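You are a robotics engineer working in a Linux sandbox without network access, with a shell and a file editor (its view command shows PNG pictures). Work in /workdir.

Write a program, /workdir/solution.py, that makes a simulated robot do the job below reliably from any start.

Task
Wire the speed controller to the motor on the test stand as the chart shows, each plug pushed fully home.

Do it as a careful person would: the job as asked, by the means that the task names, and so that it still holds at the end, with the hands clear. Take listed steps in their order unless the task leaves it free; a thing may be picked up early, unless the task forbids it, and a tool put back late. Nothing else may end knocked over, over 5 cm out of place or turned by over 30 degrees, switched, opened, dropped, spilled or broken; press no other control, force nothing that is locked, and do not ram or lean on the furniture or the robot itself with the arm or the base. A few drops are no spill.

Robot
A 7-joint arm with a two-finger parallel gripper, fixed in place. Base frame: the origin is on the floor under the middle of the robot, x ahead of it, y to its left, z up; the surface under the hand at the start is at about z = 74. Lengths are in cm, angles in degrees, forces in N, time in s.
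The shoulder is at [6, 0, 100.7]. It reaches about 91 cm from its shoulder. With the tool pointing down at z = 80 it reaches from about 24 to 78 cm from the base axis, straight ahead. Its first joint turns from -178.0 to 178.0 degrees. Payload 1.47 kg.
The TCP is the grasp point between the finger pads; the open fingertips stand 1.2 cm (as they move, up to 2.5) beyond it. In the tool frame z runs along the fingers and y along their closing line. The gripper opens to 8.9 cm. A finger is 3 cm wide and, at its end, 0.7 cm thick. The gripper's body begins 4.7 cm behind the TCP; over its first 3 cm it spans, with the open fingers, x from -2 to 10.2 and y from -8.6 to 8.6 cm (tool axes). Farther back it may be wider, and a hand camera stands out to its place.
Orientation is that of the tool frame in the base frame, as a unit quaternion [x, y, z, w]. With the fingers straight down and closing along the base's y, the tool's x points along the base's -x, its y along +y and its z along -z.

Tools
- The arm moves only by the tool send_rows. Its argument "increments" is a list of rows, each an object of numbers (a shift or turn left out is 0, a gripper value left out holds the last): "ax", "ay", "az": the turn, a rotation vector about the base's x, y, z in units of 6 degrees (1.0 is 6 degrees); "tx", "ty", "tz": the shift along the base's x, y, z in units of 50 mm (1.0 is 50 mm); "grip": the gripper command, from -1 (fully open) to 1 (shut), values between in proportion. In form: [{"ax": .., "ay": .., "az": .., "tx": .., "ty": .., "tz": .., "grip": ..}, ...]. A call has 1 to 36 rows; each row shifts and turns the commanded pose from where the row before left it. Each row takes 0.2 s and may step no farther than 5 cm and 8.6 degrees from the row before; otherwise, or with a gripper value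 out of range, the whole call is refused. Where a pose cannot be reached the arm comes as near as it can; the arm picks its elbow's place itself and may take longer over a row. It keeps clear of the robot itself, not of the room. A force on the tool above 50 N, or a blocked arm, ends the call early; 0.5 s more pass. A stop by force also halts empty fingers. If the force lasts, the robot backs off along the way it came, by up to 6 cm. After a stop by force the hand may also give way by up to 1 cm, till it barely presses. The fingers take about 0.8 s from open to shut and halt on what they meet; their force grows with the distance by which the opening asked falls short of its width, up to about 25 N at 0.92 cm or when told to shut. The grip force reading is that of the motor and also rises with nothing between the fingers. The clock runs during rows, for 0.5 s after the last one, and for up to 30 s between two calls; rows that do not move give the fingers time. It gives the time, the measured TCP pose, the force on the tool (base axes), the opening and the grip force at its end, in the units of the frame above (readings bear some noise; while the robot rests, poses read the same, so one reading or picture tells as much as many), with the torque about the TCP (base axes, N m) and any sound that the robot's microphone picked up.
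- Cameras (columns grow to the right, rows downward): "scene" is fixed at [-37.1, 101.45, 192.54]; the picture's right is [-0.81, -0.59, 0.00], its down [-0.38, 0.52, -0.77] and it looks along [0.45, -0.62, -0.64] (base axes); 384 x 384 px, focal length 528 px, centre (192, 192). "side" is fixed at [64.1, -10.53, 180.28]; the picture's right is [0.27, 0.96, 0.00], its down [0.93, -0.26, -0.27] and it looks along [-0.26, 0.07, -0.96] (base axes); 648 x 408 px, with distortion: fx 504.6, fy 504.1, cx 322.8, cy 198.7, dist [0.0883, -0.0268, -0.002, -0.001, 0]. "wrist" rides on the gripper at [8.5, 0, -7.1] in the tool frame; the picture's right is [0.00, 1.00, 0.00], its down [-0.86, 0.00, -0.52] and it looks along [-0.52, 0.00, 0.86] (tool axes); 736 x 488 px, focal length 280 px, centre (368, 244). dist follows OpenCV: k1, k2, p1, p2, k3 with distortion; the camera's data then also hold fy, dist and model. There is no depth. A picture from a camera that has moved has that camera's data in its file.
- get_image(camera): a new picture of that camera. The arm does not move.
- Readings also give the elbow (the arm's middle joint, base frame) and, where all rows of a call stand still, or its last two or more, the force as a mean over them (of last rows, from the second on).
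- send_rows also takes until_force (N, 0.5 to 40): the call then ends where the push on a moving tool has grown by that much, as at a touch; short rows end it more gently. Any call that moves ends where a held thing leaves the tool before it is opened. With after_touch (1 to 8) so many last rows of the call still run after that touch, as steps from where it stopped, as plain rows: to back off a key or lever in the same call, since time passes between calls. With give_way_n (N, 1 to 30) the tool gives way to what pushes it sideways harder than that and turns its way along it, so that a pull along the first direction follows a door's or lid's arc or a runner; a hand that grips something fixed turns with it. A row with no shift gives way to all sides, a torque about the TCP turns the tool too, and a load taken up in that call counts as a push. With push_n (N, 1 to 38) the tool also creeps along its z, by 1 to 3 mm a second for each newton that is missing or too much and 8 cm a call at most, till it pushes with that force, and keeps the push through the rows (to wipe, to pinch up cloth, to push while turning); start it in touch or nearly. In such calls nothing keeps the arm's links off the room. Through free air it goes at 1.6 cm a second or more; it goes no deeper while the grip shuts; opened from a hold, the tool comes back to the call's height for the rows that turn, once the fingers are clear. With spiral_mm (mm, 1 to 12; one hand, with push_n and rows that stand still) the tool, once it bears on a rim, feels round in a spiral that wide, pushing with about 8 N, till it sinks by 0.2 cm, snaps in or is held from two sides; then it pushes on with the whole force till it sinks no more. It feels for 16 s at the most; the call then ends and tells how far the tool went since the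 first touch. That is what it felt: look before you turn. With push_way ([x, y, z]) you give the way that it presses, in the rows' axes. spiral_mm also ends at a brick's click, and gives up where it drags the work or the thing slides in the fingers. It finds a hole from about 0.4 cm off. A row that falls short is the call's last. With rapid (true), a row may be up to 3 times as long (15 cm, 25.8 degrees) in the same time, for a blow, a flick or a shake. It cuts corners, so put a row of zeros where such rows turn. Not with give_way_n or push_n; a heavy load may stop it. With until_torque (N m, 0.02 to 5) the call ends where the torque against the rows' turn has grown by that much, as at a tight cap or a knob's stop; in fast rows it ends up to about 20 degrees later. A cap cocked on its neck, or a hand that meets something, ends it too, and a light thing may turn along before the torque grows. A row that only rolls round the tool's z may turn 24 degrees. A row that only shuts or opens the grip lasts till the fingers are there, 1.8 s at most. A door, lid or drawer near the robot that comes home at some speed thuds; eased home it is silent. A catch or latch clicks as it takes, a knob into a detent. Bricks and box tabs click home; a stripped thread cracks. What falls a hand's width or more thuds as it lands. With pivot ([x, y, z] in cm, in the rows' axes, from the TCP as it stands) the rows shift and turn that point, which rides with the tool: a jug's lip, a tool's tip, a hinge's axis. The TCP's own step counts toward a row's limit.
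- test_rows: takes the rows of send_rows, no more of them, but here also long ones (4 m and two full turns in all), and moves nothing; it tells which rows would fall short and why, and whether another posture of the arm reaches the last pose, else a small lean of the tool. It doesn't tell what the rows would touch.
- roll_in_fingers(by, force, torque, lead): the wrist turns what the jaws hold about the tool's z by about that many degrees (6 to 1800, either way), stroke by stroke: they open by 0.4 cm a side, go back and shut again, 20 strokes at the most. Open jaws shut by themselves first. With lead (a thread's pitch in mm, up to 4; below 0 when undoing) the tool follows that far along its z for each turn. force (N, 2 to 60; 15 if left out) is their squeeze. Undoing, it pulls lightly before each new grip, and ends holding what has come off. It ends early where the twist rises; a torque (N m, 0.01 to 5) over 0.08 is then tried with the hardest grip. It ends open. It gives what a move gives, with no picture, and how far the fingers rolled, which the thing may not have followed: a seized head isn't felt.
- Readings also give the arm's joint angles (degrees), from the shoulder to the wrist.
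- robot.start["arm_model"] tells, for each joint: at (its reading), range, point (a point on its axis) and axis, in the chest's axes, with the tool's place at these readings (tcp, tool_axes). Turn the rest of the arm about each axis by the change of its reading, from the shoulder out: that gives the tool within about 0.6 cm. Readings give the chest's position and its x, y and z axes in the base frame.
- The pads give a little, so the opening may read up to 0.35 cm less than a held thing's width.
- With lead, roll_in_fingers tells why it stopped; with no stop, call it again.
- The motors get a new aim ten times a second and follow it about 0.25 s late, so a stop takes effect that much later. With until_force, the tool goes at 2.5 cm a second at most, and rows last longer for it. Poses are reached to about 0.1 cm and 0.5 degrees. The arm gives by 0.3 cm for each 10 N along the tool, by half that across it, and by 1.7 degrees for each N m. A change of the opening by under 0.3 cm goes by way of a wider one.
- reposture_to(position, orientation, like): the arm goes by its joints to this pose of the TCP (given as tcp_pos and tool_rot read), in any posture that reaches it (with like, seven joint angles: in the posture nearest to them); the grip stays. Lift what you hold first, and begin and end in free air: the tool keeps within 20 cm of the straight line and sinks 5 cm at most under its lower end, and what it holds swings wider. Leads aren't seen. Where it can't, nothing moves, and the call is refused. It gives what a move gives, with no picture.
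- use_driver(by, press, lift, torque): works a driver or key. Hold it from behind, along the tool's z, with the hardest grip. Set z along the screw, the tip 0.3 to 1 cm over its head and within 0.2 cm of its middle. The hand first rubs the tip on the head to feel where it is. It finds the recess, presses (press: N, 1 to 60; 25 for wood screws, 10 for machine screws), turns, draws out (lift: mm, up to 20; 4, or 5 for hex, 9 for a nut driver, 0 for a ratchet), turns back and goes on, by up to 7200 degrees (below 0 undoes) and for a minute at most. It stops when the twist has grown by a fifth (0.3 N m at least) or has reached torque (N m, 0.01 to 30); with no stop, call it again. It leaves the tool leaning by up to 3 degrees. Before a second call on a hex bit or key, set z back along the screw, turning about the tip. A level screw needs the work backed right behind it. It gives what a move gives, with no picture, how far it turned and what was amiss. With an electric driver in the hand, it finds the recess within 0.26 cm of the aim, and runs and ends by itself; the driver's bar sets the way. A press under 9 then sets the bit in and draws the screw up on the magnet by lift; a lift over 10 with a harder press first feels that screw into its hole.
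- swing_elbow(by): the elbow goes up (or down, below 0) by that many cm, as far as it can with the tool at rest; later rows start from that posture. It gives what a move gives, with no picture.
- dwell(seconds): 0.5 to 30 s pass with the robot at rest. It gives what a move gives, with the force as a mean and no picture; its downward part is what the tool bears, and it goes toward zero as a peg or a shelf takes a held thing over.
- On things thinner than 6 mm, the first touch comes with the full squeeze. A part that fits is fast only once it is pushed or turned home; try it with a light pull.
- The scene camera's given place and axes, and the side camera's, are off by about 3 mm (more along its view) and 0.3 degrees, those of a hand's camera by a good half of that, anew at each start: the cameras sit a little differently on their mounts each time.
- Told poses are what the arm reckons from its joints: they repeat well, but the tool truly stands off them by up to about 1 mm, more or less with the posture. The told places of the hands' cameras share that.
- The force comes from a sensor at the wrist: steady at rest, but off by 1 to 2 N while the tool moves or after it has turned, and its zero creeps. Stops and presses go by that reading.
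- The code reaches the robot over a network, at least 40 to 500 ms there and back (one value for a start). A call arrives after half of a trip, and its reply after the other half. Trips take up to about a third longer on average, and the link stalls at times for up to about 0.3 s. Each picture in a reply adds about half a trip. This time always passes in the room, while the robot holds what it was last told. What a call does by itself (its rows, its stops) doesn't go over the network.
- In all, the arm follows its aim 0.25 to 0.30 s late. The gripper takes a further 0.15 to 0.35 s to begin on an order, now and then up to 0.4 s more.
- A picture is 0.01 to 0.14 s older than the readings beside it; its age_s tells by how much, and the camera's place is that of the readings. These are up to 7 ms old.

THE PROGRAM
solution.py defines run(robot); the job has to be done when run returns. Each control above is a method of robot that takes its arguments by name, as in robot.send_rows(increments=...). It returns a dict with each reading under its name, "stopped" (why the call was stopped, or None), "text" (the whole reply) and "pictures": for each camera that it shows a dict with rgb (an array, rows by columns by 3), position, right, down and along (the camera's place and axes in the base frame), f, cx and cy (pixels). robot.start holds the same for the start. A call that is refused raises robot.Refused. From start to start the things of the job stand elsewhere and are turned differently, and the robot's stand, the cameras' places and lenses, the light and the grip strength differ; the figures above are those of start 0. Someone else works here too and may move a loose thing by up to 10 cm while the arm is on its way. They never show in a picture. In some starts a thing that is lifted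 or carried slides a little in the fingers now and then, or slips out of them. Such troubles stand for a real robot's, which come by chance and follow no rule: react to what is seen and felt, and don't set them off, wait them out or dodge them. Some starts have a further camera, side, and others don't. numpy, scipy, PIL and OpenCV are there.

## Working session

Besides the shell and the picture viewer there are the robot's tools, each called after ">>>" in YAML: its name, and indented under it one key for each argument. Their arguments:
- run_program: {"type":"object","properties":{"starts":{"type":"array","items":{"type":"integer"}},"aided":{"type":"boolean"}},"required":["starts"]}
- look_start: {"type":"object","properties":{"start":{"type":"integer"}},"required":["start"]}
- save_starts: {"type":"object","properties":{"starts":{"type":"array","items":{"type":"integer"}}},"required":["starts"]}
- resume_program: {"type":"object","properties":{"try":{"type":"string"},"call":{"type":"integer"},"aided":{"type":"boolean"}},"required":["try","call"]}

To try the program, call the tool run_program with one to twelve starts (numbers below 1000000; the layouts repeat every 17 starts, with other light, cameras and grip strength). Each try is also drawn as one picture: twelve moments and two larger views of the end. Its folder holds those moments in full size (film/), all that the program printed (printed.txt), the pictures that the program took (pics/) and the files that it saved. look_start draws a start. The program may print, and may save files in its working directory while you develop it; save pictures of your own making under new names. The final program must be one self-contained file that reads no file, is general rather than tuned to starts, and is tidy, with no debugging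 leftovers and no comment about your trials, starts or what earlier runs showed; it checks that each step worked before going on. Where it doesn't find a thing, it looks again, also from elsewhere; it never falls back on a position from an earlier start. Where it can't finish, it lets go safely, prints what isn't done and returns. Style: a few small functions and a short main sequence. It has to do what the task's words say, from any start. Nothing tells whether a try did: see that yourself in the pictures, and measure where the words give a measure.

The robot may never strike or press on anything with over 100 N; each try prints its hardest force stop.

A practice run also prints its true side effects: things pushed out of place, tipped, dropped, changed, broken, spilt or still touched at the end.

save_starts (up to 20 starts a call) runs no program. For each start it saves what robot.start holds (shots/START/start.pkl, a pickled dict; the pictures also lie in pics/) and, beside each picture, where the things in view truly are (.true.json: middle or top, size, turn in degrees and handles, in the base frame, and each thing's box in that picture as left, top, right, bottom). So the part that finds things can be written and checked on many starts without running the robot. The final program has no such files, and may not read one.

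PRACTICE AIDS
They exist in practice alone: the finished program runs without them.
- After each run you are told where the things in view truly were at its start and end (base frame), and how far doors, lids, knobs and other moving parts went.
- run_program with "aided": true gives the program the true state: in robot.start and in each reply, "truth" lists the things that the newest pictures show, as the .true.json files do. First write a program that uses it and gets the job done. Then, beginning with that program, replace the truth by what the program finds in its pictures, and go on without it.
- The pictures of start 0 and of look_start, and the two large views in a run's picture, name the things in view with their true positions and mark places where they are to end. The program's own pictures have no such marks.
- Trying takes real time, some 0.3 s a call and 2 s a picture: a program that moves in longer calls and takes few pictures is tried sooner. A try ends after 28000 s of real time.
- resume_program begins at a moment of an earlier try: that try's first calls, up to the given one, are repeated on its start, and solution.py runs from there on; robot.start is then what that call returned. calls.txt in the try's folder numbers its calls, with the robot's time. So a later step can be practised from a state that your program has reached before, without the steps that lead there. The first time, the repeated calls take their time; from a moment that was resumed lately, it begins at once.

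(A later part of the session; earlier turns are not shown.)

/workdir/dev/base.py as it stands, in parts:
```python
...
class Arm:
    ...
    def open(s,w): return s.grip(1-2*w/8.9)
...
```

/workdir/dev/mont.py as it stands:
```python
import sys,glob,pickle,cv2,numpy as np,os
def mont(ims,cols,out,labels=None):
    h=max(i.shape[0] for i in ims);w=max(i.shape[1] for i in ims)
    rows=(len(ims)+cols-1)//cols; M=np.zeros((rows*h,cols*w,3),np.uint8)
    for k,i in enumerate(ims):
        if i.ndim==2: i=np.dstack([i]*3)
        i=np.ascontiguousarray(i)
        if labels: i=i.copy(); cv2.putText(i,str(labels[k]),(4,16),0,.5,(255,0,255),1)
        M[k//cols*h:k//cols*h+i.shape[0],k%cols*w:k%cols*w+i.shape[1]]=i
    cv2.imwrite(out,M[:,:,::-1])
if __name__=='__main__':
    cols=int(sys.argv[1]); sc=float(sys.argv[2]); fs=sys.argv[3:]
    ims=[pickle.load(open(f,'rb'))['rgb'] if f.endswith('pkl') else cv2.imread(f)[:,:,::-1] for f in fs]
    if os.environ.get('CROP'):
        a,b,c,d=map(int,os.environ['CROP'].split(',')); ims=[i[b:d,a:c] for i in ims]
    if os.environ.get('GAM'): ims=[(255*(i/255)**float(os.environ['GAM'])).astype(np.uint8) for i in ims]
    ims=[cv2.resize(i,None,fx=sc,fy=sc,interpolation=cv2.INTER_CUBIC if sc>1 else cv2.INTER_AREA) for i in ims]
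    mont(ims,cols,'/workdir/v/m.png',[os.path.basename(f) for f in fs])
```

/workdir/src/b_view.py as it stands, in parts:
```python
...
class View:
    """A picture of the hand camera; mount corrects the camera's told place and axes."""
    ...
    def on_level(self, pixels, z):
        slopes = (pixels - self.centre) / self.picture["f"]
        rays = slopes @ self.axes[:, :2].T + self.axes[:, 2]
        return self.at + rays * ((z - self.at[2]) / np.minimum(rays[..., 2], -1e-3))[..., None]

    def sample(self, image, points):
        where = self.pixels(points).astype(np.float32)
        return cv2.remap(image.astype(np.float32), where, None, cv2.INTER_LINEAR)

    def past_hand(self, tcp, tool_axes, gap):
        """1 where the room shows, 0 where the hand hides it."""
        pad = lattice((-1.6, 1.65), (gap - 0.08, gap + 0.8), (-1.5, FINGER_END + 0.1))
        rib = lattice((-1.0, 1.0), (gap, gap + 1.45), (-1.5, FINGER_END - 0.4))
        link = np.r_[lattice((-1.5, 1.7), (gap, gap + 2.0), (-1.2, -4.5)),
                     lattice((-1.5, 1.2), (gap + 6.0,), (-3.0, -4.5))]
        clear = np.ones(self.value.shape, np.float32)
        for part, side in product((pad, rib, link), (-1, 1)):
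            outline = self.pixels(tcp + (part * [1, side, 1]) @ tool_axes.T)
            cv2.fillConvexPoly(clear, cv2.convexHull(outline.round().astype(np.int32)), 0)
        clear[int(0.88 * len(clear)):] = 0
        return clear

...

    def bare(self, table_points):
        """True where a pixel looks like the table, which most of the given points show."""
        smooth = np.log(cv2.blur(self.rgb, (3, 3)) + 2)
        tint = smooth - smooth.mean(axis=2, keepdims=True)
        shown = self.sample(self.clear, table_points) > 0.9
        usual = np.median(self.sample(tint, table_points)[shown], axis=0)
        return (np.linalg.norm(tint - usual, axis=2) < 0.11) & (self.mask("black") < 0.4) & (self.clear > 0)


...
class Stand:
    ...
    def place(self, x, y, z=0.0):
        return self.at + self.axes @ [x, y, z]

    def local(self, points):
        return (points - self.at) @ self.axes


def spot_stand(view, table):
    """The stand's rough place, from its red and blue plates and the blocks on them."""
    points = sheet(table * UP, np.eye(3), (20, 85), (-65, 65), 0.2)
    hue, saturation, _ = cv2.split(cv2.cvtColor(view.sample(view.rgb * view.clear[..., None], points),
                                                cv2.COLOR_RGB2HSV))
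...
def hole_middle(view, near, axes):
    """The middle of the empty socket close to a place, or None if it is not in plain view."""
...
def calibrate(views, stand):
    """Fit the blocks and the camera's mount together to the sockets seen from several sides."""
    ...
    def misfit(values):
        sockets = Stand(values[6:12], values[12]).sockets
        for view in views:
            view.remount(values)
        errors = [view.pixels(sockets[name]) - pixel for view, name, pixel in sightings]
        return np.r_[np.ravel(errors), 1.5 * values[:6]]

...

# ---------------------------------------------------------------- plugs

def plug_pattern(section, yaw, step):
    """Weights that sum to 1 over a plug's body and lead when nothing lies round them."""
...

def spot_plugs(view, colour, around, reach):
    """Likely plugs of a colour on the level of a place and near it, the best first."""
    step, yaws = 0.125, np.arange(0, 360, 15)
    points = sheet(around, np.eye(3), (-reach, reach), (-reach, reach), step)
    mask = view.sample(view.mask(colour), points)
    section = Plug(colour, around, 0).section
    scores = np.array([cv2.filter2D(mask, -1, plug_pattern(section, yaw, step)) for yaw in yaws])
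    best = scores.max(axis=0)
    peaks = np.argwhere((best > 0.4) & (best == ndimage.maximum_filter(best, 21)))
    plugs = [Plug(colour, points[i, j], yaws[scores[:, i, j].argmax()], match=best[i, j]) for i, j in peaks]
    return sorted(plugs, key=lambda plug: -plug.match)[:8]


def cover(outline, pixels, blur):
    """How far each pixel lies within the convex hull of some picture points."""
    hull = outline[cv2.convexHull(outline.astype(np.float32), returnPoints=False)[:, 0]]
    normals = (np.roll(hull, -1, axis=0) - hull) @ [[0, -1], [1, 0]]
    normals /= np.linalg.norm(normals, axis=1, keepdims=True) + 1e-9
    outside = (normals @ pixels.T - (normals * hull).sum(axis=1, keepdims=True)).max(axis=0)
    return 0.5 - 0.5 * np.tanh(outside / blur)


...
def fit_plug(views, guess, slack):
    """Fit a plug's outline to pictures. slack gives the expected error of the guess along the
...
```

```bash
cd /workdir && python3 dev/mont.py 4 0.62 $(for i in 0 1 2 3 4 5 6 7 8 9 10 11 12 13 14 15 16; do ls shots/$i/pics/*wrist.png; done); cat runs/003_start0/printed.txt | cut -c1-400 | head -60
```

```text
mv t 4.5 [32.18, -24.86, 84.58] [0.007, 0.887, 0.006, -0.463] F [0.3, -0.5, -0.4] w 2.59 0.0 [97.7, -58.9, -108.8, 102.4, -51.5, 122.0, -169.3]
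dw t 5.5 [32.18, -24.84, 84.58] [0.006, 0.887, 0.003, -0.461] F [-0.3, -0.5, -0.4] w 2.59 0.1 [97.5, -58.8, -108.6, 102.7, -51.6, 121.8, -169.2]
dw t 6.6 [32.18, -24.84, 84.58] [0.006, 0.887, 0.003, -0.461] F [-0.5, -0.6, -0.4] w 2.59 0.0 [97.5, -58.8, -108.6, 102.7, -51.6, 121.8, -169.2]
zero t 7.5 [32.18, -24.84, 84.58] [0.006, 0.887, 0.003, -0.461] F [-0.3, -0.7, -0.5] w 2.59 0.1 [97.5, -58.8, -108.6, 102.7, -51.6, 121.8, -169.2]
zero t 8.3 [32.18, -24.84, 84.58] [0.006, 0.887, 0.003, -0.461] F [-0.3, -0.7, -0.5] w 2.59 0.0 [97.5, -58.8, -108.6, 102.7, -51.6, 121.8, -169.2]
fine t 12.4 [32.14, -24.87, 78.18] [0.007, 0.887, 0.004, -0.461] F [-0.3, -0.8, -0.6] w 2.59 0.0 [99.6, -65.0, -113.6, 102.7, -56.6, 117.2, -167.3]
[ 32.15785513 -24.84464753  76.66266916]
STOP stopped in row 17: the force on the tool changed by as much as was asked; the commanded pose now lies on the row's line, as far along as the tool got
touch t 16.6 [32.17, -24.86, 76.67] [0.007, 0.887, 0.004, -0.461] F [0.1, 0.2, 0.4] w 2.59 0.1 [100.2, -66.6, -114.8, 102.3, -57.8, 116.2, -166.9]
up t 17.4 [32.17, -24.86, 76.68] [0.007, 0.887, 0.004, -0.461] F [-0.1, 0.4, 0.4] w 2.59 0.0 [100.2, -66.6, -114.8, 102.3, -57.8, 116.2, -166.9]
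gripped t 19.2 [32.16, -24.85, 76.77] [0.007, 0.887, 0.004, -0.461] F [0.1, 0.0, -0.1] w 1.07 25.0 [100.2, -66.5, -114.7, 102.3, -57.7, 116.3, -166.9]
tip in tool [0.63143861 0.0095809  4.76249249]
    {'name': 'bullet plug', 'centre': [29.6, -24.8, 74.6], 'size': [1.1, 1.1, 3.4], 'yaw': -91.0, 'tilt': 90, 'foot_top_z': [74.0, 75.1]}
    {'name': 'bullet plug', 'centre': [29.5, -29.0, 74.5], 'size': [1.1, 1.1, 3.4], 'yaw': -91.0, 'tilt': 90, 'foot_top_z': [74.0, 75.1]}
    {'name': 'bullet plug', 'centre': [29.6, -24.7, 82.5], 'size': [1.1, 1.1, 3.4], 'yaw': -91.0, 'tilt': 90, 'foot_top_z': [82.0, 83.1]}
 t 24.2 [35.69, -16.55, 87.08] [0.001, 0.953, -0.002, 0.302] F [0.4, 0.9, 0.8] w 1.07 24.9 [20.7, -90.9, -83.6, 167.7, -90.0, 57.6, -169.6]
 t 28.9 [43.7, -12.53, 83.05] [-0.004, 0.953, 0.0, 0.304] F [0.2, 0.8, 0.8] w 1.07 24.9 [47.7, -88.6, -92.9, 159.1, -110.2, 56.6, -147.9]
    {'name': 'bullet plug', 'centre': [45.9, -12.5, 80.5], 'size': [1.1, 1.1, 3.4], 'yaw': -90.0, 'tilt': 0, 'foot_top_z': [78.8, 82.2]}
STOP stopped in row 23: the force on the tool changed by as much as was asked; the commanded pose now lies on the row's line, as far along as the tool got
touch t 34.6 [43.71, -12.47, 81.13] [0.001, 0.953, 0.002, 0.304] F [0.5, 0.6, 0.4] w 1.07 25.4 [48.1, -89.2, -97.3, 158.7, -114.8, 55.4, -146.7]
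    {'name': 'bullet plug', 'centre': [45.9, -12.4, 78.6], 'size': [1.1, 1.1, 3.4], 'yaw': -90.0, 'tilt': 0, 'foot_top_z': [76.9, 80.3]}
STOP stopped in row 10: it sank and bears again, or is held from two sides; the commanded pose is now the measured one
time: 37.9
tcp_pos: [43.7, -12.42, 80.24]
tool_rot: [-0.001, 0.949, 0.002, 0.317]
ft_force: [1.0, 0.7, 0.6]
mean force: [-0.14, 0.75, 7.15]
wrist_torque: [0.01, 0.0, 0.0]
width: 1.07
gripper_force: 24.7
joint angles: [47.4, -88.9, -100.6, 158.8, -118.9, 52.8, -146.4]
elbow: [-10.01, -25.09, 100.3]
joints allow a turn about the tool's z of: [330.0, -130.0]
the tool went since the first touch: [-0.03, 0.04, -0.84]
chest position: [-0.01, -0.01, 100.71]
chest axes: [[1.0, 0.0, 0.0], [0.0, 1.0, 0.0], [0.0, 0.0, 1.0]]
heard: snap
stopped in row 10: it sank and bears again, or is held from two sides; the commanded pose is now the measured one
    {'name': 'bullet plug', 'centre': [46.0, -12.4, 77.8], 'size': [1.1, 1.1, 3.4], 'yaw': -89.0, 'tilt': 4, 'foot_top_z': [76.0, 79.5]}
 t 39.3 [43.7, -12.42, 80.24] [-0.001, 0.949, 0.002, 0.317] F [0.4, 0.8, 0.2] w 1.07 24.8 [47.4, -89.0, -100.6, 158.8, -118.9, 52.8, -146.3]
tip [ 46.05757537 -12.3897418   76.05418299]
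 t 41.1 [43.7, -12.42, 80.24] [-0.001, 0.949, 0.002, 0.317] F [-0.1, 0.2, 0.1] w 1.92 0.0 [47.4, -88.9, -100.6, 158.8, -118.9, 52.8, -146.3]
    {'name': 'bullet plug', 'centre': [46.0, -12.4, 77.8], 'size': [1.1, 1.1, 3.4], 'yaw': -89.0, 'tilt': 3, 'foot_top_z': [76.1, 79.5]}
```

View /workdir/v/m.png

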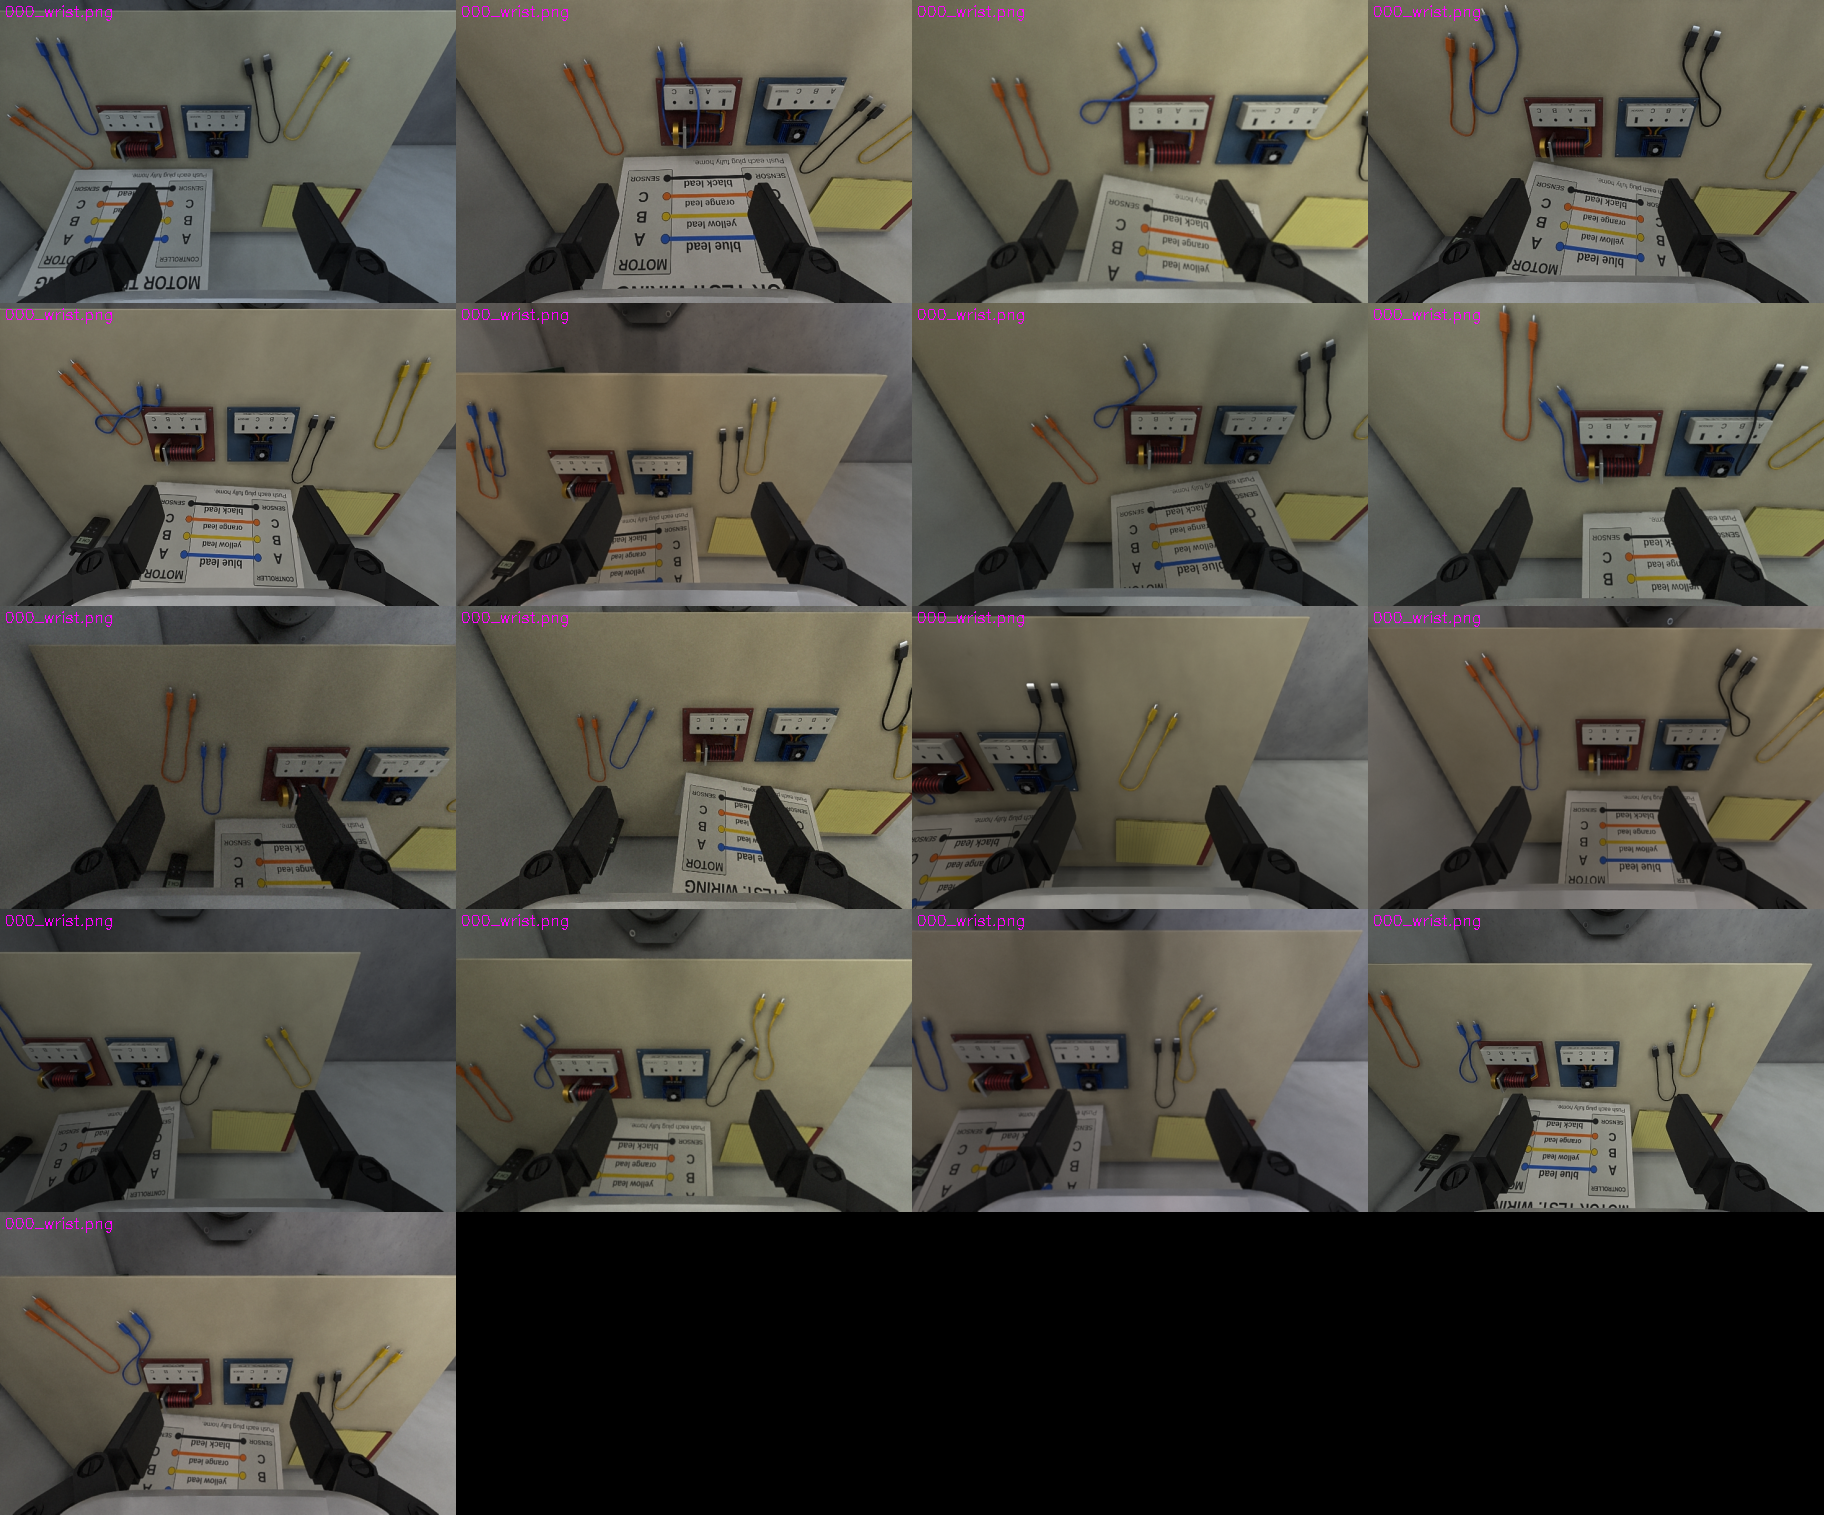

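View /workdir/runs/003_start0/film.png

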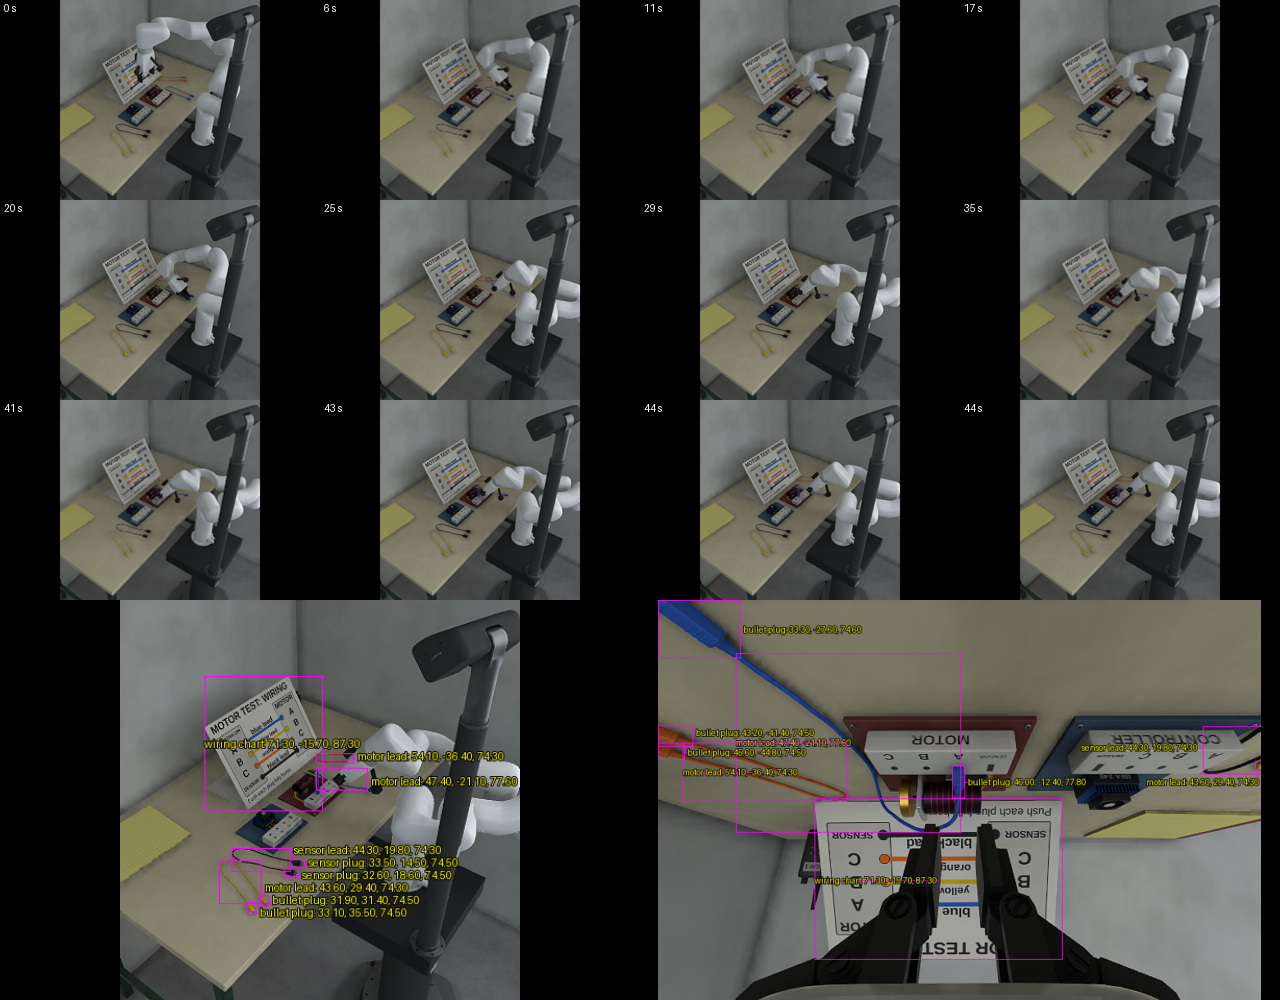

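```bash
cd /workdir && python3 dev/mont.py 3 0.8 runs/004*/p001_chart.pkl; python3 -c "
import pickle,glob
for f in sorted(glob.glob('runs/004*/p001_chart.pkl')):
    P=pickle.load(open(f,'rb')); print(f,P['tcp'],P['position'],P['q'],[t for t in P['truth'] if 'chart' in t['name']])
"
```

```text
runs/004_start11/p001_chart.pkl [ 49.43 -13.17 107.94] [ 38.42 -13.16 108.84] [-23.4, -27.9, 2.3, 137.9, 20.9, 38.9, 146.1] [{'name': 'wiring chart', 'centre': [80.4, -16.1, 87.3], 'size': [42.0, 19.3, 26.5], 'yaw': -91.0, 'tilt': 0, 'foot_top_z': [74.0, 100.5]}]
runs/004_start12/p001_chart.pkl [ 59.32  -8.56 107.91] [ 48.33  -8.54 108.76] [48.4, -20.5, -54.1, 124.5, -20.6, 33.9, -175.4] [{'name': 'wiring chart', 'centre': [91.3, -10.2, 87.3], 'size': [42.0, 19.3, 26.5], 'yaw': -82.0, 'tilt': 0, 'foot_top_z': [74.0, 100.5]}]
runs/004_start14/p001_chart.pkl [ 44.3   -8.06 108.05] [ 33.3   -8.12 108.92] [42.7, -61.7, -41.3, 144.5, -49.1, 57.4, -155.9] [{'name': 'wiring chart', 'centre': [74.0, -17.0, 87.3], 'size': [42.0, 19.3, 26.5], 'yaw': -87.0, 'tilt': 0, 'foot_top_z': [74.0, 100.5]}]
runs/004_start2/p001_chart.pkl [ 44.35  -2.95 108.  ] [ 33.35  -2.97 108.83] [-29.4, -47.5, 18.8, 148.4, 29.5, 45.4, 152.7] [{'name': 'wiring chart', 'centre': [75.1, -9.9, 87.3], 'size': [42.0, 19.3, 26.5], 'yaw': -104.0, 'tilt': 0, 'foot_top_z': [74.0, 100.5]}]
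runs/004_start5/p001_chart.pkl [ 59.03   2.04 107.96] [ 48.02   2.03 108.87] [75.8, -32.9, -61.7, 123.2, -50.4, 46.1, -143.1] [{'name': 'wiring chart', 'centre': [91.3, 2.1, 87.3], 'size': [42.0, 19.3, 26.5], 'yaw': -80.0, 'tilt': 0, 'foot_top_z': [74.0, 100.5]}]
runs/004_start8/p001_chart.pkl [ 43.99   2.02 108.04] [ 32.91   1.98 108.89] [-26.3, -50.6, 23.9, 148.8, 29.7, 46.2, 160.6] [{'name': 'wiring chart', 'centre': [73.8, -8.6, 87.3], 'size': [42.0, 19.3, 26.5], 'yaw': -89.0, 'tilt': 0, 'foot_top_z': [74.0, 100.5]}]
```

View /workdir/v/m.png

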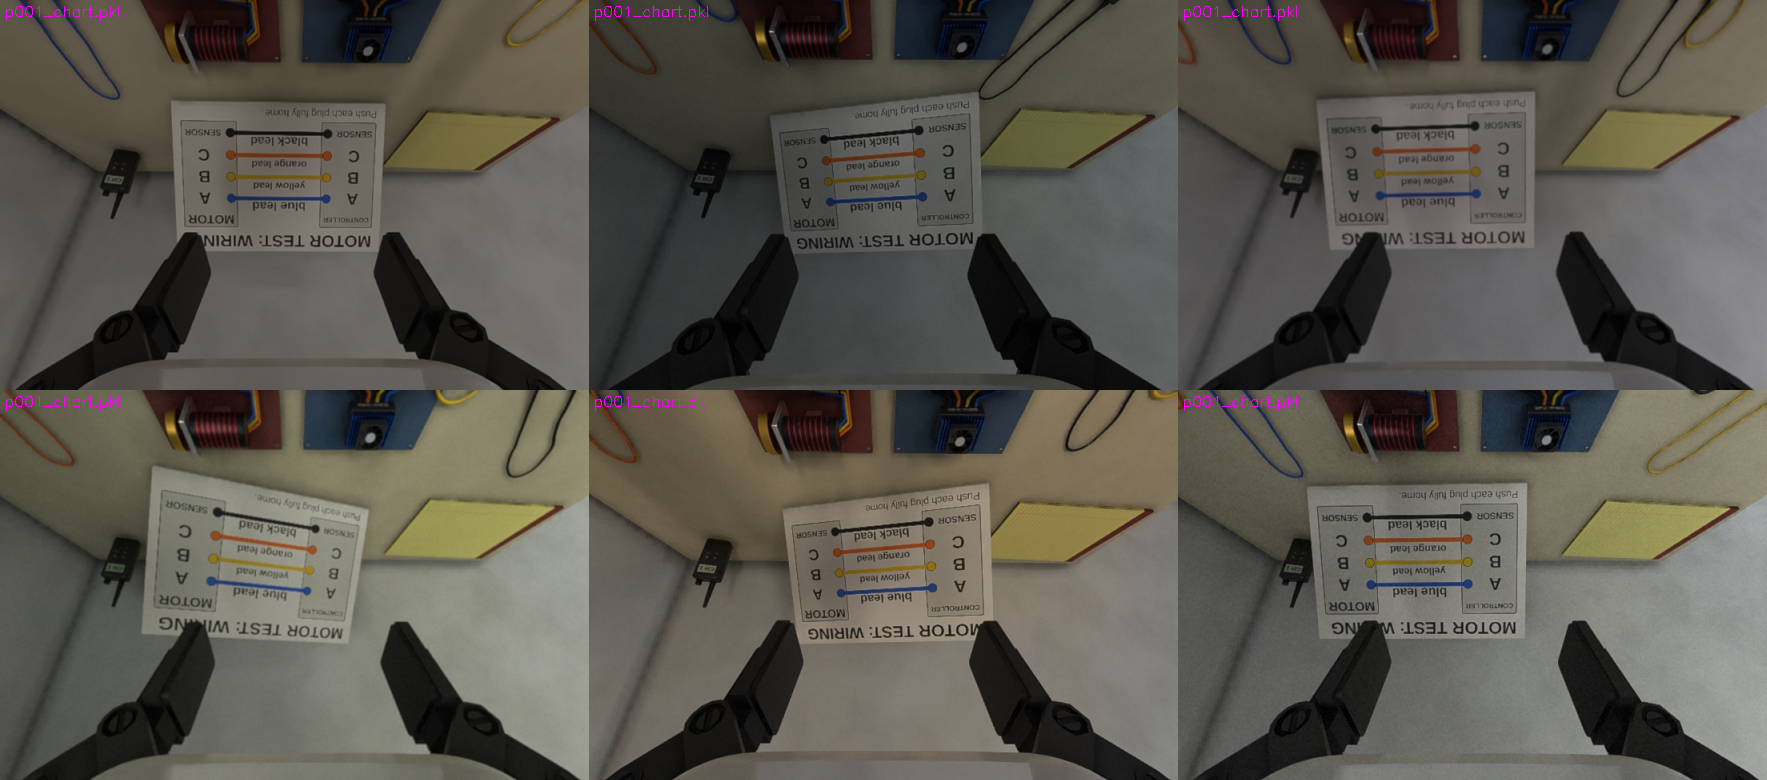

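```bash
cd /workdir && python3 - <<'E'
import re
s=open('src/b_view.py').read()
s=s.replace('''    def past_hand(self, tcp, tool_axes, gap):''','''    def beside(self, bodies):
        """0 where convex bodies, given by their corners, show, and 1 elsewhere."""
        image = np.ones(self.value.shape, np.float32)
        for corners in bodies:
            cv2.fillConvexPoly(image, cv2.convexHull(self.pixels(corners).round().astype(np.int32)), 0)
        return image

    def past_hand(self, tcp, tool_axes, gap):''')
s=s.replace('''        clear = np.ones(self.value.shape, np.float32)
        for part, side in product((pad, rib, link), (-1, 1)):
            outline = self.pixels(tcp + (part * [1, side, 1]) @ tool_axes.T)
            cv2.fillConvexPoly(clear, cv2.convexHull(outline.round().astype(np.int32)), 0)
''','''        clear = self.beside(tcp + (part * [1, side, 1]) @ tool_axes.T
                            for part in (pad, rib, link) for side in (-1, 1))
''')
s=s.replace("1.5 * values[:6]","4 * values[:6]")
s=s.replace('''# ---------------------------------------------------------------- plugs
''','''def chart_line(view, colour, stand):
    """The picture points where a coloured line of the chart ends, the motor's end first."""
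    mask = view.mask(colour) > 0.4
    labels, count = ndimage.label(ndimage.binary_dilation(mask, iterations=5))
    lines = []
    for label in range(1, count + 1):
        pixels = np.argwhere(mask & (labels == label))[:, ::-1]
        x, y, _ = stand.local(view.on_level(pixels, stand.table)).T
        if len(pixels) > 100 and x.min() > 13:
            thickness, length = np.sqrt(np.linalg.eigvalsh(np.cov(pixels.T)))
            if length > 8 * thickness:
                lines.append(pixels[np.argsort(y)])
    if not lines:
        raise Setback(f"the chart's {colour} line is not in view")
    tenths = np.array_split(max(lines, key=len), 10)
    return np.array([tenths[0].mean(axis=0), tenths[-1].mean(axis=0)])


def triangulate(views, pixels, near):
    fit = least_squares(lambda point: np.ravel([view.pixels(point) for view in views]) - np.ravel(pixels), near)
    if abs(fit.fun).max() > 4:
        raise Setback("the pictures of the chart disagree")
    return fit.x


class Chart:
    """Which sockets each lead joins, and where the chart's board stands."""

    def __init__(self, views, stand):
        lines = np.array([[chart_line(view, colour, stand) for view in views] for colour in HUES])
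        ends = np.array([[triangulate(views, line[:, end], stand.place(25, 0, 10)) for end in (0, 1)]
                         for line in lines])
        rows = np.argsort(np.argsort(-ends[..., 2], axis=0), axis=0)
        self.wiring = {"black": {unit: "sensor" for unit in LABELS}}
        for colour, row in zip(HUES, rows):
            self.wiring[colour] = {unit: "ABC"[k] for unit, k in zip(LABELS, row)}
        self.at = ends.mean(axis=(0, 1))
        yaw = bearing((ends[:, 1] - ends[:, 0]).sum(axis=0)) - 90
        back, _, up = ((ends.reshape(-1, 3) - self.at) @ turned(yaw)).T
        self.axes = turned(yaw, np.degrees(np.arctan(back @ up / (up @ up))))


# ---------------------------------------------------------------- plugs
''')
a=s.index('def spot_plugs'); b=s.index('def cover')
s=s[:a]+'''def spot_plugs(view, colour, stand):
    """Likely loose plugs of a colour; match is high for a clear one amid bare table."""
    step, yaws = 0.125, np.arange(0, 360, 15)
    points = sheet(stand.place(0, 0, 0.55), stand.axes, (-24, 16), (-58, 58), step)
    mask = view.sample(view.mask(colour) * view.beside(stand.corners(box) for box in (ROW, MACHINES)), points)
    section = Plug(colour, stand.at, 0).section
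    scores = np.array([cv2.filter2D(mask, -1, plug_pattern(section, yaw, step)) for yaw in yaws])
    best = scores.max(axis=0)
    amid_table = ramp(cv2.blur(view.sample(view.bare(stand), points), (49, 49)), -0.5, 0.5)
    peaks = np.argwhere((best > 0.3) & (best == ndimage.maximum_filter(best, 15)))
    plugs = []
    for i, j in sorted(map(tuple, peaks), key=lambda peak: -best[peak] * amid_table[peak])[:5]:
        guess = Plug(colour, points[i, j], stand.yaw + yaws[scores[:, i, j].argmax()])
        plug = fit_either_way([view], guess, (1, 1, 0, 20, 0, 0))
        plugs.append(replace(plug, match=plug.match * amid_table[i, j]))
    return sorted(plugs, key=lambda plug: -plug.match)


'''+s[b:]
s=s.replace('''    def bare(self, table_points):
        """True where a pixel looks like the table, which most of the given points show."""
''','''    def bare(self, stand):
        """True where a pixel looks like most of the table in front of the stand."""
        table_points = sheet(stand.at, stand.axes, (-20, -5), (-45, 45), 0.5)
''')
s=s.replace('''        return (points - self.at) @ self.axes


def spot_stand''','''        return (points - self.at) @ self.axes

    def corners(self, box):
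        return self.at + lattice(*box) @ self.axes.T


def spot_stand''')
s=s.rstrip()+'''


def fit_either_way(views, guess, slack):
    fits = [fit_plug(views, replace(guess, yaw=guess.yaw + turn), slack) for turn in (0, 180)]
    return max(fits, key=lambda plug: plug.match)


'''
open('src/b_view.py','w').write(s)
s=open('src/a_head.py').read()
s=s.replace('''SOCKET_PITCH, BLOCK_PITCH, BLOCK_HEIGHT = 3.3, 21.0, 3.0
''','''SOCKET_PITCH, BLOCK_HEIGHT = 3.3, 3.0
BLOCKS = ((-3.1, 1.5), (-17.5, 17.5), (0.0, BLOCK_HEIGHT))
ROW = ((-0.9, 0.9), (-16.2, 16.2), (BLOCK_HEIGHT, 7.0))
MACHINES = ((2.0, 11.0), (-17.5, 17.5), (0.0, 6.5))
CHART_BOARD = ((0.0, 20.0), (-21.0, 21.0), (-20.0, 20.0))
''')
open('src/a_head.py','w').write(s)
E
cat > src/c_arm.py <<'E'
# ---------------------------------------------------------------- the arm

class Arm:
    def __init__(self, robot):
        self.robot, self.reading = robot, robot.start
        self.mount = np.zeros(6)

    @property
    def axes(self):
        return Rotation.from_quat(self.reading["tool_rot"]).as_matrix()

    @property
    def pose(self):
        at, axes = np.array(self.reading["tcp_pos"], float), self.axes
        heading = nearest_turn(bearing(axes[:, 1]) + 90, bearing(at) - self.reading["joint angles"][-1])
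        return Pose(at, heading, np.degrees(np.arctan2(axes[2, 0], -axes[2, 2])))

    @property
    def opening(self):
        return self.reading["width"]

    def place_of(self, tool_point):
        return self.pose.at + self.axes @ tool_point

    def call(self, control, **arguments):
        try:
            self.reading = getattr(self.robot, control)(**arguments)
        except self.robot.Refused as refusal:
            raise Setback(f"the robot refused a move ({refusal})") from refusal
        return self.reading

    def rows(self, goals, shift, turn):
        rows, start, axes = [], self.pose, self.axes
        for goal in goals:
            way, swing, tip = goal.at - start.at, goal.heading - start.heading, goal.tilt - start.tilt
            count = int(max(np.linalg.norm(way) / shift, np.hypot(swing, tip) / turn)) + 1
            for part in np.arange(1, count + 1) / count:
                before, axes = axes, Pose(goal.at, start.heading + part * swing, start.tilt + part * tip).axes
                step = np.r_[way / count / 5, Rotation.from_matrix(axes @ before.T).as_rotvec(degrees=True) / 6]
                rows.append(dict(zip(("tx", "ty", "tz", "ax", "ay", "az"), step.tolist())))
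            start = goal
        return rows

    def can_reach(self, *goals):
        try:
            return "every row is in reach" in self.robot.test_rows(increments=self.rows(goals, 15, 35))["text"]
        except self.robot.Refused:
            return False

    def move(self, *goals, pace=3.5):
        rows = self.rows(goals, pace, 6.5)
        for first in range(0, len(rows), 36):
            if self.call("send_rows", increments=rows[first:first + 36])["stopped"]:
                raise Setback(self.reading["stopped"])
        if apart(self.pose.at, goals[-1].at) > 1.0 or apart(self.axes, goals[-1].axes) > 0.1:
            raise Setback("the arm fell short")

    def settle(self, *goals, pace=3.5):
        """Move, then take out what the arm is left off the last goal."""
        self.move(*goals, pace=pace)
        self.call("dwell", seconds=0.5)
        self.move(goals[-1])

    def feel(self, way, force, pace=0.12):
        """Shift the tool until it meets a force; True if it did."""
        count = min(int(np.linalg.norm(way) / pace) + 1, 36)
        row = dict(zip(("tx", "ty", "tz"), (way / count / 5).tolist()))
        return bool(self.call("send_rows", increments=[row] * count, until_force=force)["stopped"])

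    def fly(self, goal):
        """Go by the joints, high over the table, to a pose and an upright elbow."""
        here = self.pose
        if here.at[2] < goal.at[2] - 4:
            lifted = Pose(np.r_[here.at[:2], goal.at[2]], here.heading, 0)
            self.call("send_rows", increments=self.rows([lifted], 4, 6.5))
        facing = bearing(goal.at)
        self.call("reposture_to", position=goal.at.tolist(),
                  orientation=Rotation.from_matrix(goal.axes).as_quat().tolist(),
                  like=[facing, -20, 0, 120, 0, 70, float(np.clip(facing - goal.heading, -160, 160))])

    def grip(self, opening):
        self.call("send_rows", increments=[{"grip": 1 - 2 * opening / FULL_OPENING}, {}, {}])

    def look(self):
        self.call("dwell", seconds=0.5)
        picture = self.robot.get_image(camera="wrist")["pictures"]["wrist"]
        return View(picture, self.pose.at, self.axes, self.opening, self.mount)


E
python3 - <<'E'
s=open('/workdir/src/a_head.py').read()
s=s.replace("FINGER_END, FINGER_HALF = 2.5, 1.5","FINGER_END, FINGER_HALF, FULL_OPENING = 2.5, 1.5, 8.9")
open('/workdir/src/a_head.py','w').write(s)
E
cat > /tmp/a.py <<'E'
import sys,time,pickle,glob; sys.path.insert(0,'dev')
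from mont import mont
exec(open('src/a_head.py').read()+open('src/b_view.py').read())
np.set_printoptions(precision=2,suppress=True,linewidth=200)
def V(f,m=np.zeros(6)):
    P=pickle.load(open(f,'rb')); return View(P,P['tcp'],P['R'],P['width'],m)
for d in sorted(glob.glob('runs/004*')):
    st=spot_stand(V(d+'/p000_over.pkl'),74); t=time.time()
    s2,m=calibrate([V(f) for f in sorted(glob.glob(d+'/p*cal.pkl'))],st); print(d,s2.blocks.ravel(),s2.top,m)
    print([chart_line(V(d+'/p001_chart.pkl'),c,s2).ravel() for c in HUES])
    for k in (7,16):
        far=V(glob.glob(d+f'/p{k:03d}*')[0],m); t=time.time()
        cands=[p for col in ('blue','yellow','orange','black') for p in spot_plugs(far,col,s2)]; t1=time.time()-t
        T=[x for x in far.picture['truth'] if 'plug' in x['name']]
        print('  %.1f'%t1,' '.join(('T' if min(apart(x['centre'],y.at) for x in T)<1.2 else 'f')+y.colour[:3]+'%.2f'%(y.match) for y in cands))
E
python3 /tmp/a.py; python3 -c "
import pickle
for i in range(17):
    s=pickle.load(open(f'/workdir/shots/{i}/start.pkl','rb')); print(i,s['tcp_pos'],s['tool_rot'],s['joint angles'])
print(s.keys())"
```

```text
runs/004_start11 [ 51.18 -23.95   0.17  51.1   -2.99   0.14] 76.955370404809 [ 0.06 -0.01 -0.16 -0.03  0.08  0.1 ]
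[array([287.8 , 248.04, 408.48, 248.69]), array([287.1 , 221.16, 409.05, 221.86]), array([286.48, 193.85, 409.92, 194.78])]
  2.5 Tblu0.73 Tblu0.59 Tora0.90 Tora0.89 fora0.37 fora0.32 fora0.29 fbla0.85 fbla0.46 fbla0.32
  2.4 Tyel0.87 Tyel0.85 Tyel0.65 fyel0.36 fyel0.33 Tbla0.86 Tbla0.85 fbla0.69 fbla0.41 fbla0.39
runs/004_start12 [ 61.16 -19.     0.11  61.1    1.97   0.1 ] 76.9968490245194 [0.03 0.02 0.23 0.01 0.06 0.03]
[array([300.72, 252.41, 417.63, 245.99]), array([297.85, 226.85, 416.27, 219.02]), array([295.12, 200.89, 415.  , 190.93])]
  2.8 fblu0.25 fblu0.23 fblu0.21 fblu0.17 Tyel0.86 Tyel0.84 Tyel0.70 fyel0.32 fyel0.29 Tbla0.85 Tbla0.85 fbla0.49 fbla0.47 fbla0.33
  2.9 Tblu0.86 Tblu0.86 fblu0.38 fblu0.37 fblu0.35 Tora0.88 Tora0.87 fora0.48 fora0.37 fora0.32 fbla0.38 fbla0.33 fbla0.33 fbla0.31 fbla0.28
runs/004_start14 [ 46.14 -18.99   0.2   46.07   1.98   0.15] 76.92129432440528 [-0.11  0.   -0.02  0.02  0.04 -0.  ]
[array([251.48, 244.79, 373.82, 241.89]), array([249.49, 217.53, 372.87, 214.36]), array([247.4 , 189.77, 372.49, 185.67])]
  2.4 Tyel0.77 Tyel0.76 Tyel0.74 fyel0.26 fyel0.24 Tbla0.81 fbla0.60 fbla0.55 fbla0.28 fbla0.21
  2.4 Tblu0.78 Tblu0.78 Tora0.86 Tora0.82 fora0.33 fora0.17 fbla0.71 fbla0.60 fbla0.57 fbla0.38 fbla0.17
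runs/004_start2 [ 46.13 -13.98   0.01  46.13   7.05   0.03] 77.0176104196145 [-0.16  0.07 -0.06  0.01 -0.02 -0.03]
[array([262.13, 239.47, 384.  , 250.89]), array([264.65, 211.35, 387.51, 225.26]), array([267.43, 182.32, 390.82, 199.53])]
  2.7 Tblu0.79 Tblu0.77 fblu0.53 fblu0.41 fblu0.30 Tora0.89 Tora0.88 fora0.43 fora0.42 fora0.31 fbla0.86 fbla0.75 fbla0.66 fbla0.64 fbla0.57
  2.3 Tyel0.88 Tyel0.87 fyel0.43 fyel0.40 fyel0.35 Tbla0.85 Tbla0.83 fbla0.77 fbla0.75 Tbla0.60
runs/004_start5 [61.1  -8.89  0.6  60.84 12.03  0.59] 77.00255362890665 [-0.08  0.31 -0.07 -0.73 -0.25  0.35]
[array([313.82, 253.86, 430.22, 247.32]), array([311.74, 228.5 , 428.9 , 220.37]), array([309.21, 202.83, 427.28, 192.8 ])]
  2.3 Tyel0.86 Tyel0.82 fyel0.40 fyel0.31 fyel0.30 Tbla0.82 fbla0.73 fbla0.67 fbla0.46 fbla0.44
  2.9 Tblu0.81 Tblu0.78 fblu0.37 fblu0.29 fblu0.23 Tora0.90 Tora0.89 fora0.53 fora0.46 fora0.46 fbla0.67 fbla0.53 fbla0.51 fbla0.44 fbla0.37
runs/004_start8 [46.03 -9.01 -0.12 46.06 11.99 -0.11] 76.92834342339961 [-0.07  0.06  0.11 -0.05 -0.1  -0.05]
[array([240.24, 243.76, 363.06, 242.01]), array([238.3 , 216.38, 362.93, 214.3 ]), array([236.51, 188.14, 362.73, 186.08])]
  2.3 Tora0.87 Tora0.85 fora0.38 fora0.33 fora0.28 fbla0.41 fbla0.20 fbla0.18 fbla0.17 fbla0.14
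  2.1 Tyel0.85 Tyel0.82 fyel0.41 fyel0.26 fyel0.25 Tbla0.88 Tbla0.87 fbla0.37 fbla0.25 fbla0.20
0 [38.08, 9.83, 110.02] [0.0, 1.0, 0.0, 0.0] [84.6, -44.5, -42.7, 118.9, -28.6, 96.1, -132.1]
1 [40.01, -17.19, 104.91] [0.002, 1.0, -0.001, 0.0] [-38.4, -19.4, 9.9, 122.7, 3.3, 76.4, 150.4]
2 [42.66, -18.91, 100.01] [0.0, 1.0, 0.0, 0.0] [-44.0, -12.6, 15.4, 124.3, 3.6, 67.9, 149.7]
3 [40.74, -21.9, 105.93] [0.001, 1.0, -0.001, 0.0] [-41.2, -13.5, 8.0, 115.8, 1.9, 77.5, 146.2]
4 [38.76, -16.45, 108.85] [0.0, 1.0, 0.001, 0.0] [-35.6, -21.7, 7.1, 118.3, 2.7, 83.3, 150.7]
5 [42.33, 18.52, 106.96] [-0.001, 1.0, 0.002, 0.0] [79.3, -20.6, -43.8, 114.3, -14.1, 81.0, -140.4]
6 [39.49, -24.17, 105.77] [0.0, 1.0, 0.0, 0.0] [-40.2, -13.0, 3.9, 115.6, 0.9, 77.3, 143.4]
7 [45.63, -27.74, 99.94] [0.0, 1.0, 0.0, 0.0] [-29.0, 1.6, -6.0, 109.8, 0.2, 68.7, 144.9]
8 [32.94, -26.04, 99.97] [0.001, 1.0, 0.0, 0.0] [-45.6, -19.5, 1.4, 131.1, 0.5, 68.4, 135.6]
9 [38.53, -22.4, 110.2] [0.0, 1.0, 0.0, 0.0] [-41.4, -15.9, 5.8, 111.1, 1.6, 84.7, 144.0]
10 [46.56, 26.1, 99.7] [0.0, 1.0, -0.001, 0.001] [23.7, 1.4, 9.2, 110.3, -0.3, 68.3, -147.0]
11 [41.41, -27.75, 109.05] [0.0, 1.0, 0.0, 0.0] [-35.4, -5.5, -2.6, 102.7, -0.3, 82.8, 142.1]
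12 [47.49, 24.45, 108.16] [0.0, 1.0, 0.0, 0.0] [28.4, 0.6, 2.1, 97.4, 0.0, 82.0, -149.5]
13 [36.34, 14.52, 103.76] [0.001, 1.0, 0.0, -0.001] [67.4, -34.2, -32.3, 130.9, -17.7, 79.6, -136.7]
14 [35.62, 14.0, 102.83] [0.0, 1.0, 0.0, 0.0] [61.1, -34.3, -27.9, 133.9, -15.7, 77.7, -139.2]
15 [40.57, -5.21, 110.35] [0.0, 1.0, 0.0, 0.0] [-91.0, -51.9, 48.0, 114.9, 36.8, 102.6, 132.6]
16 [39.11, -0.54, 104.72] [-0.001, 1.0, 0.0, -0.001] [53.5, -40.6, -39.4, 129.4, -24.4, 84.8, -156.1]
dict_keys(['stopped', 'text', 'time', 'tcp_pos', 'tool_rot', 'ft_force', 'wrist_torque', 'width', 'gripper_force', 'joint angles', 'elbow', 'chest position', 'chest axes', 'pictures', 'arm_model'])
```

```bash
cd /workdir && cat > /tmp/b.py <<'E'
import sys,time,pickle,glob; sys.path.insert(0,'dev')
from mont import mont
exec(open('src/a_head.py').read()+open('src/b_view.py').read())
np.set_printoptions(precision=2,suppress=True,linewidth=200)
def V(f,m=np.zeros(6)):
    P=pickle.load(open(f,'rb')); return View(P,P['tcp'],P['R'],P['width'],m)
ims=[];lab=[]
for d in sorted(glob.glob('runs/004*')):
    st=spot_stand(V(d+'/p000_over.pkl'),74); t=time.time()
    if d[-2:] in('t5','12'):
      for f in sorted(glob.glob(d+'/p*cal.pkl')):
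        v=V(f); print(v.picture['q'],v.at,[None if h is None else h[:2] for h in (hole_middle(v,p,st.axes) for p in st.sockets.values())])
    s2,m=calibrate([V(f) for f in sorted(glob.glob(d+'/p*cal.pkl'))],st)
    for k in (7,16):
        far=V(glob.glob(d+f'/p{k:03d}*')[0],m); t=time.time()
        for p in spot_plugs(far,'black',s2):
          if p.match>.55:
            pts=sheet(p.at,turned(p.yaw),(-5,5),(-4,4),.06)
            ims.append(np.hstack([np.clip(far.sample(far.rgb,pts)*1.6,0,255),np.dstack([255*far.sample(far.mask('black'),pts)]*3)]).astype('u1')); lab.append('%.2f %s'%(p.match,s2.local(p.at)[:2].round()))
mont(ims,6,'v/m.png',lab)
E
python3 /tmp/b.py | sed 's/array//g'
```

```text
[73.1, -22.5, -90.7, 137.8, -35.8, 26.5, -171.2] [ 42.55 -12.35  92.06] [([ 61.15, -24.12]), ([ 61.14, -20.77]), ([ 61.15, -17.44]), ([ 61.12, -14.1 ]), ([61.08, -2.92]), ([61.07,  0.4 ]), ([61.07,  3.72]), ([61.06,  7.03])]
[136.9, -45.8, -120.9, 79.8, -34.8, 90.6, -163.0] [ 54.6   -4.43 100.13] [([ 61.16, -24.23]), ([ 61.16, -20.88]), ([ 61.15, -17.55]), ([ 61.14, -14.21]), ([61.1, -3. ]), ([61.09,  0.32]), ([61.09,  3.64]), ([61.08,  6.96])]
[125.0, -26.7, -122.9, 106.1, -25.3, 61.2, -108.1] [55.11  2.33 97.54] [None, None, None, None, ([61.06, -2.95]), ([61.04,  0.37]), ([61.04,  3.7 ]), ([61.04,  7.03])]
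[139.9, -29.9, -137.0, 95.5, -21.9, 63.8, -50.8] [67.63  2.4  97.65] [None, None, None, None, ([61.09, -2.88]), ([61.08,  0.45]), ([61.07,  3.78]), ([61.07,  7.11])]
[124.4, -26.5, -122.5, 106.6, -25.5, 60.6, -108.1] [55.04  2.29 97.52] [None, None, None, None, ([61.06, -2.93]), ([61.05,  0.4 ]), ([61.05,  3.72]), ([61.04,  7.05])]
[81.0, -30.4, -84.4, 139.6, -55.5, 33.6, -142.9] [42.4  -1.92 92.05] [([ 60.7 , -13.45]), ([ 60.72, -10.21]), ([60.76, -6.96]), ([60.77, -3.7 ]), ([60.86,  7.34]), ([60.88, 10.64]), ([60.92, 13.97]), ([60.94, 17.29])]
[144.6, -48.6, -116.1, 79.9, -36.2, 91.1, -151.7] [ 54.41   6.08 100.08] [([ 60.72, -13.43]), ([ 60.73, -10.18]), ([60.74, -6.94]), ([60.74, -3.69]), ([60.76,  7.26]), ([60.75, 10.52]), ([60.76, 13.78]), ([60.77, 17.05])]
[133.9, -28.4, -119.4, 106.0, -28.0, 62.6, -94.9] [54.91 12.93 97.58] [None, None, None, None, ([60.94,  7.38]), ([60.95, 10.63]), ([60.95, 13.88]), ([60.96, 17.14])]
[147.9, -30.3, -134.1, 96.5, -23.9, 63.4, -39.4] [67.27 12.8  97.48] [None, None, None, None, ([61.24,  7.17]), ([61.23, 10.41]), ([61.24, 13.65]), ([61.24, 16.9 ])]
[133.2, -28.0, -119.2, 106.7, -27.7, 61.5, -95.0] [54.89 12.79 97.59] [None, None, None, None, ([60.96,  7.34]), ([60.97, 10.59]), ([60.97, 13.85]), ([60.98, 17.11])]
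```

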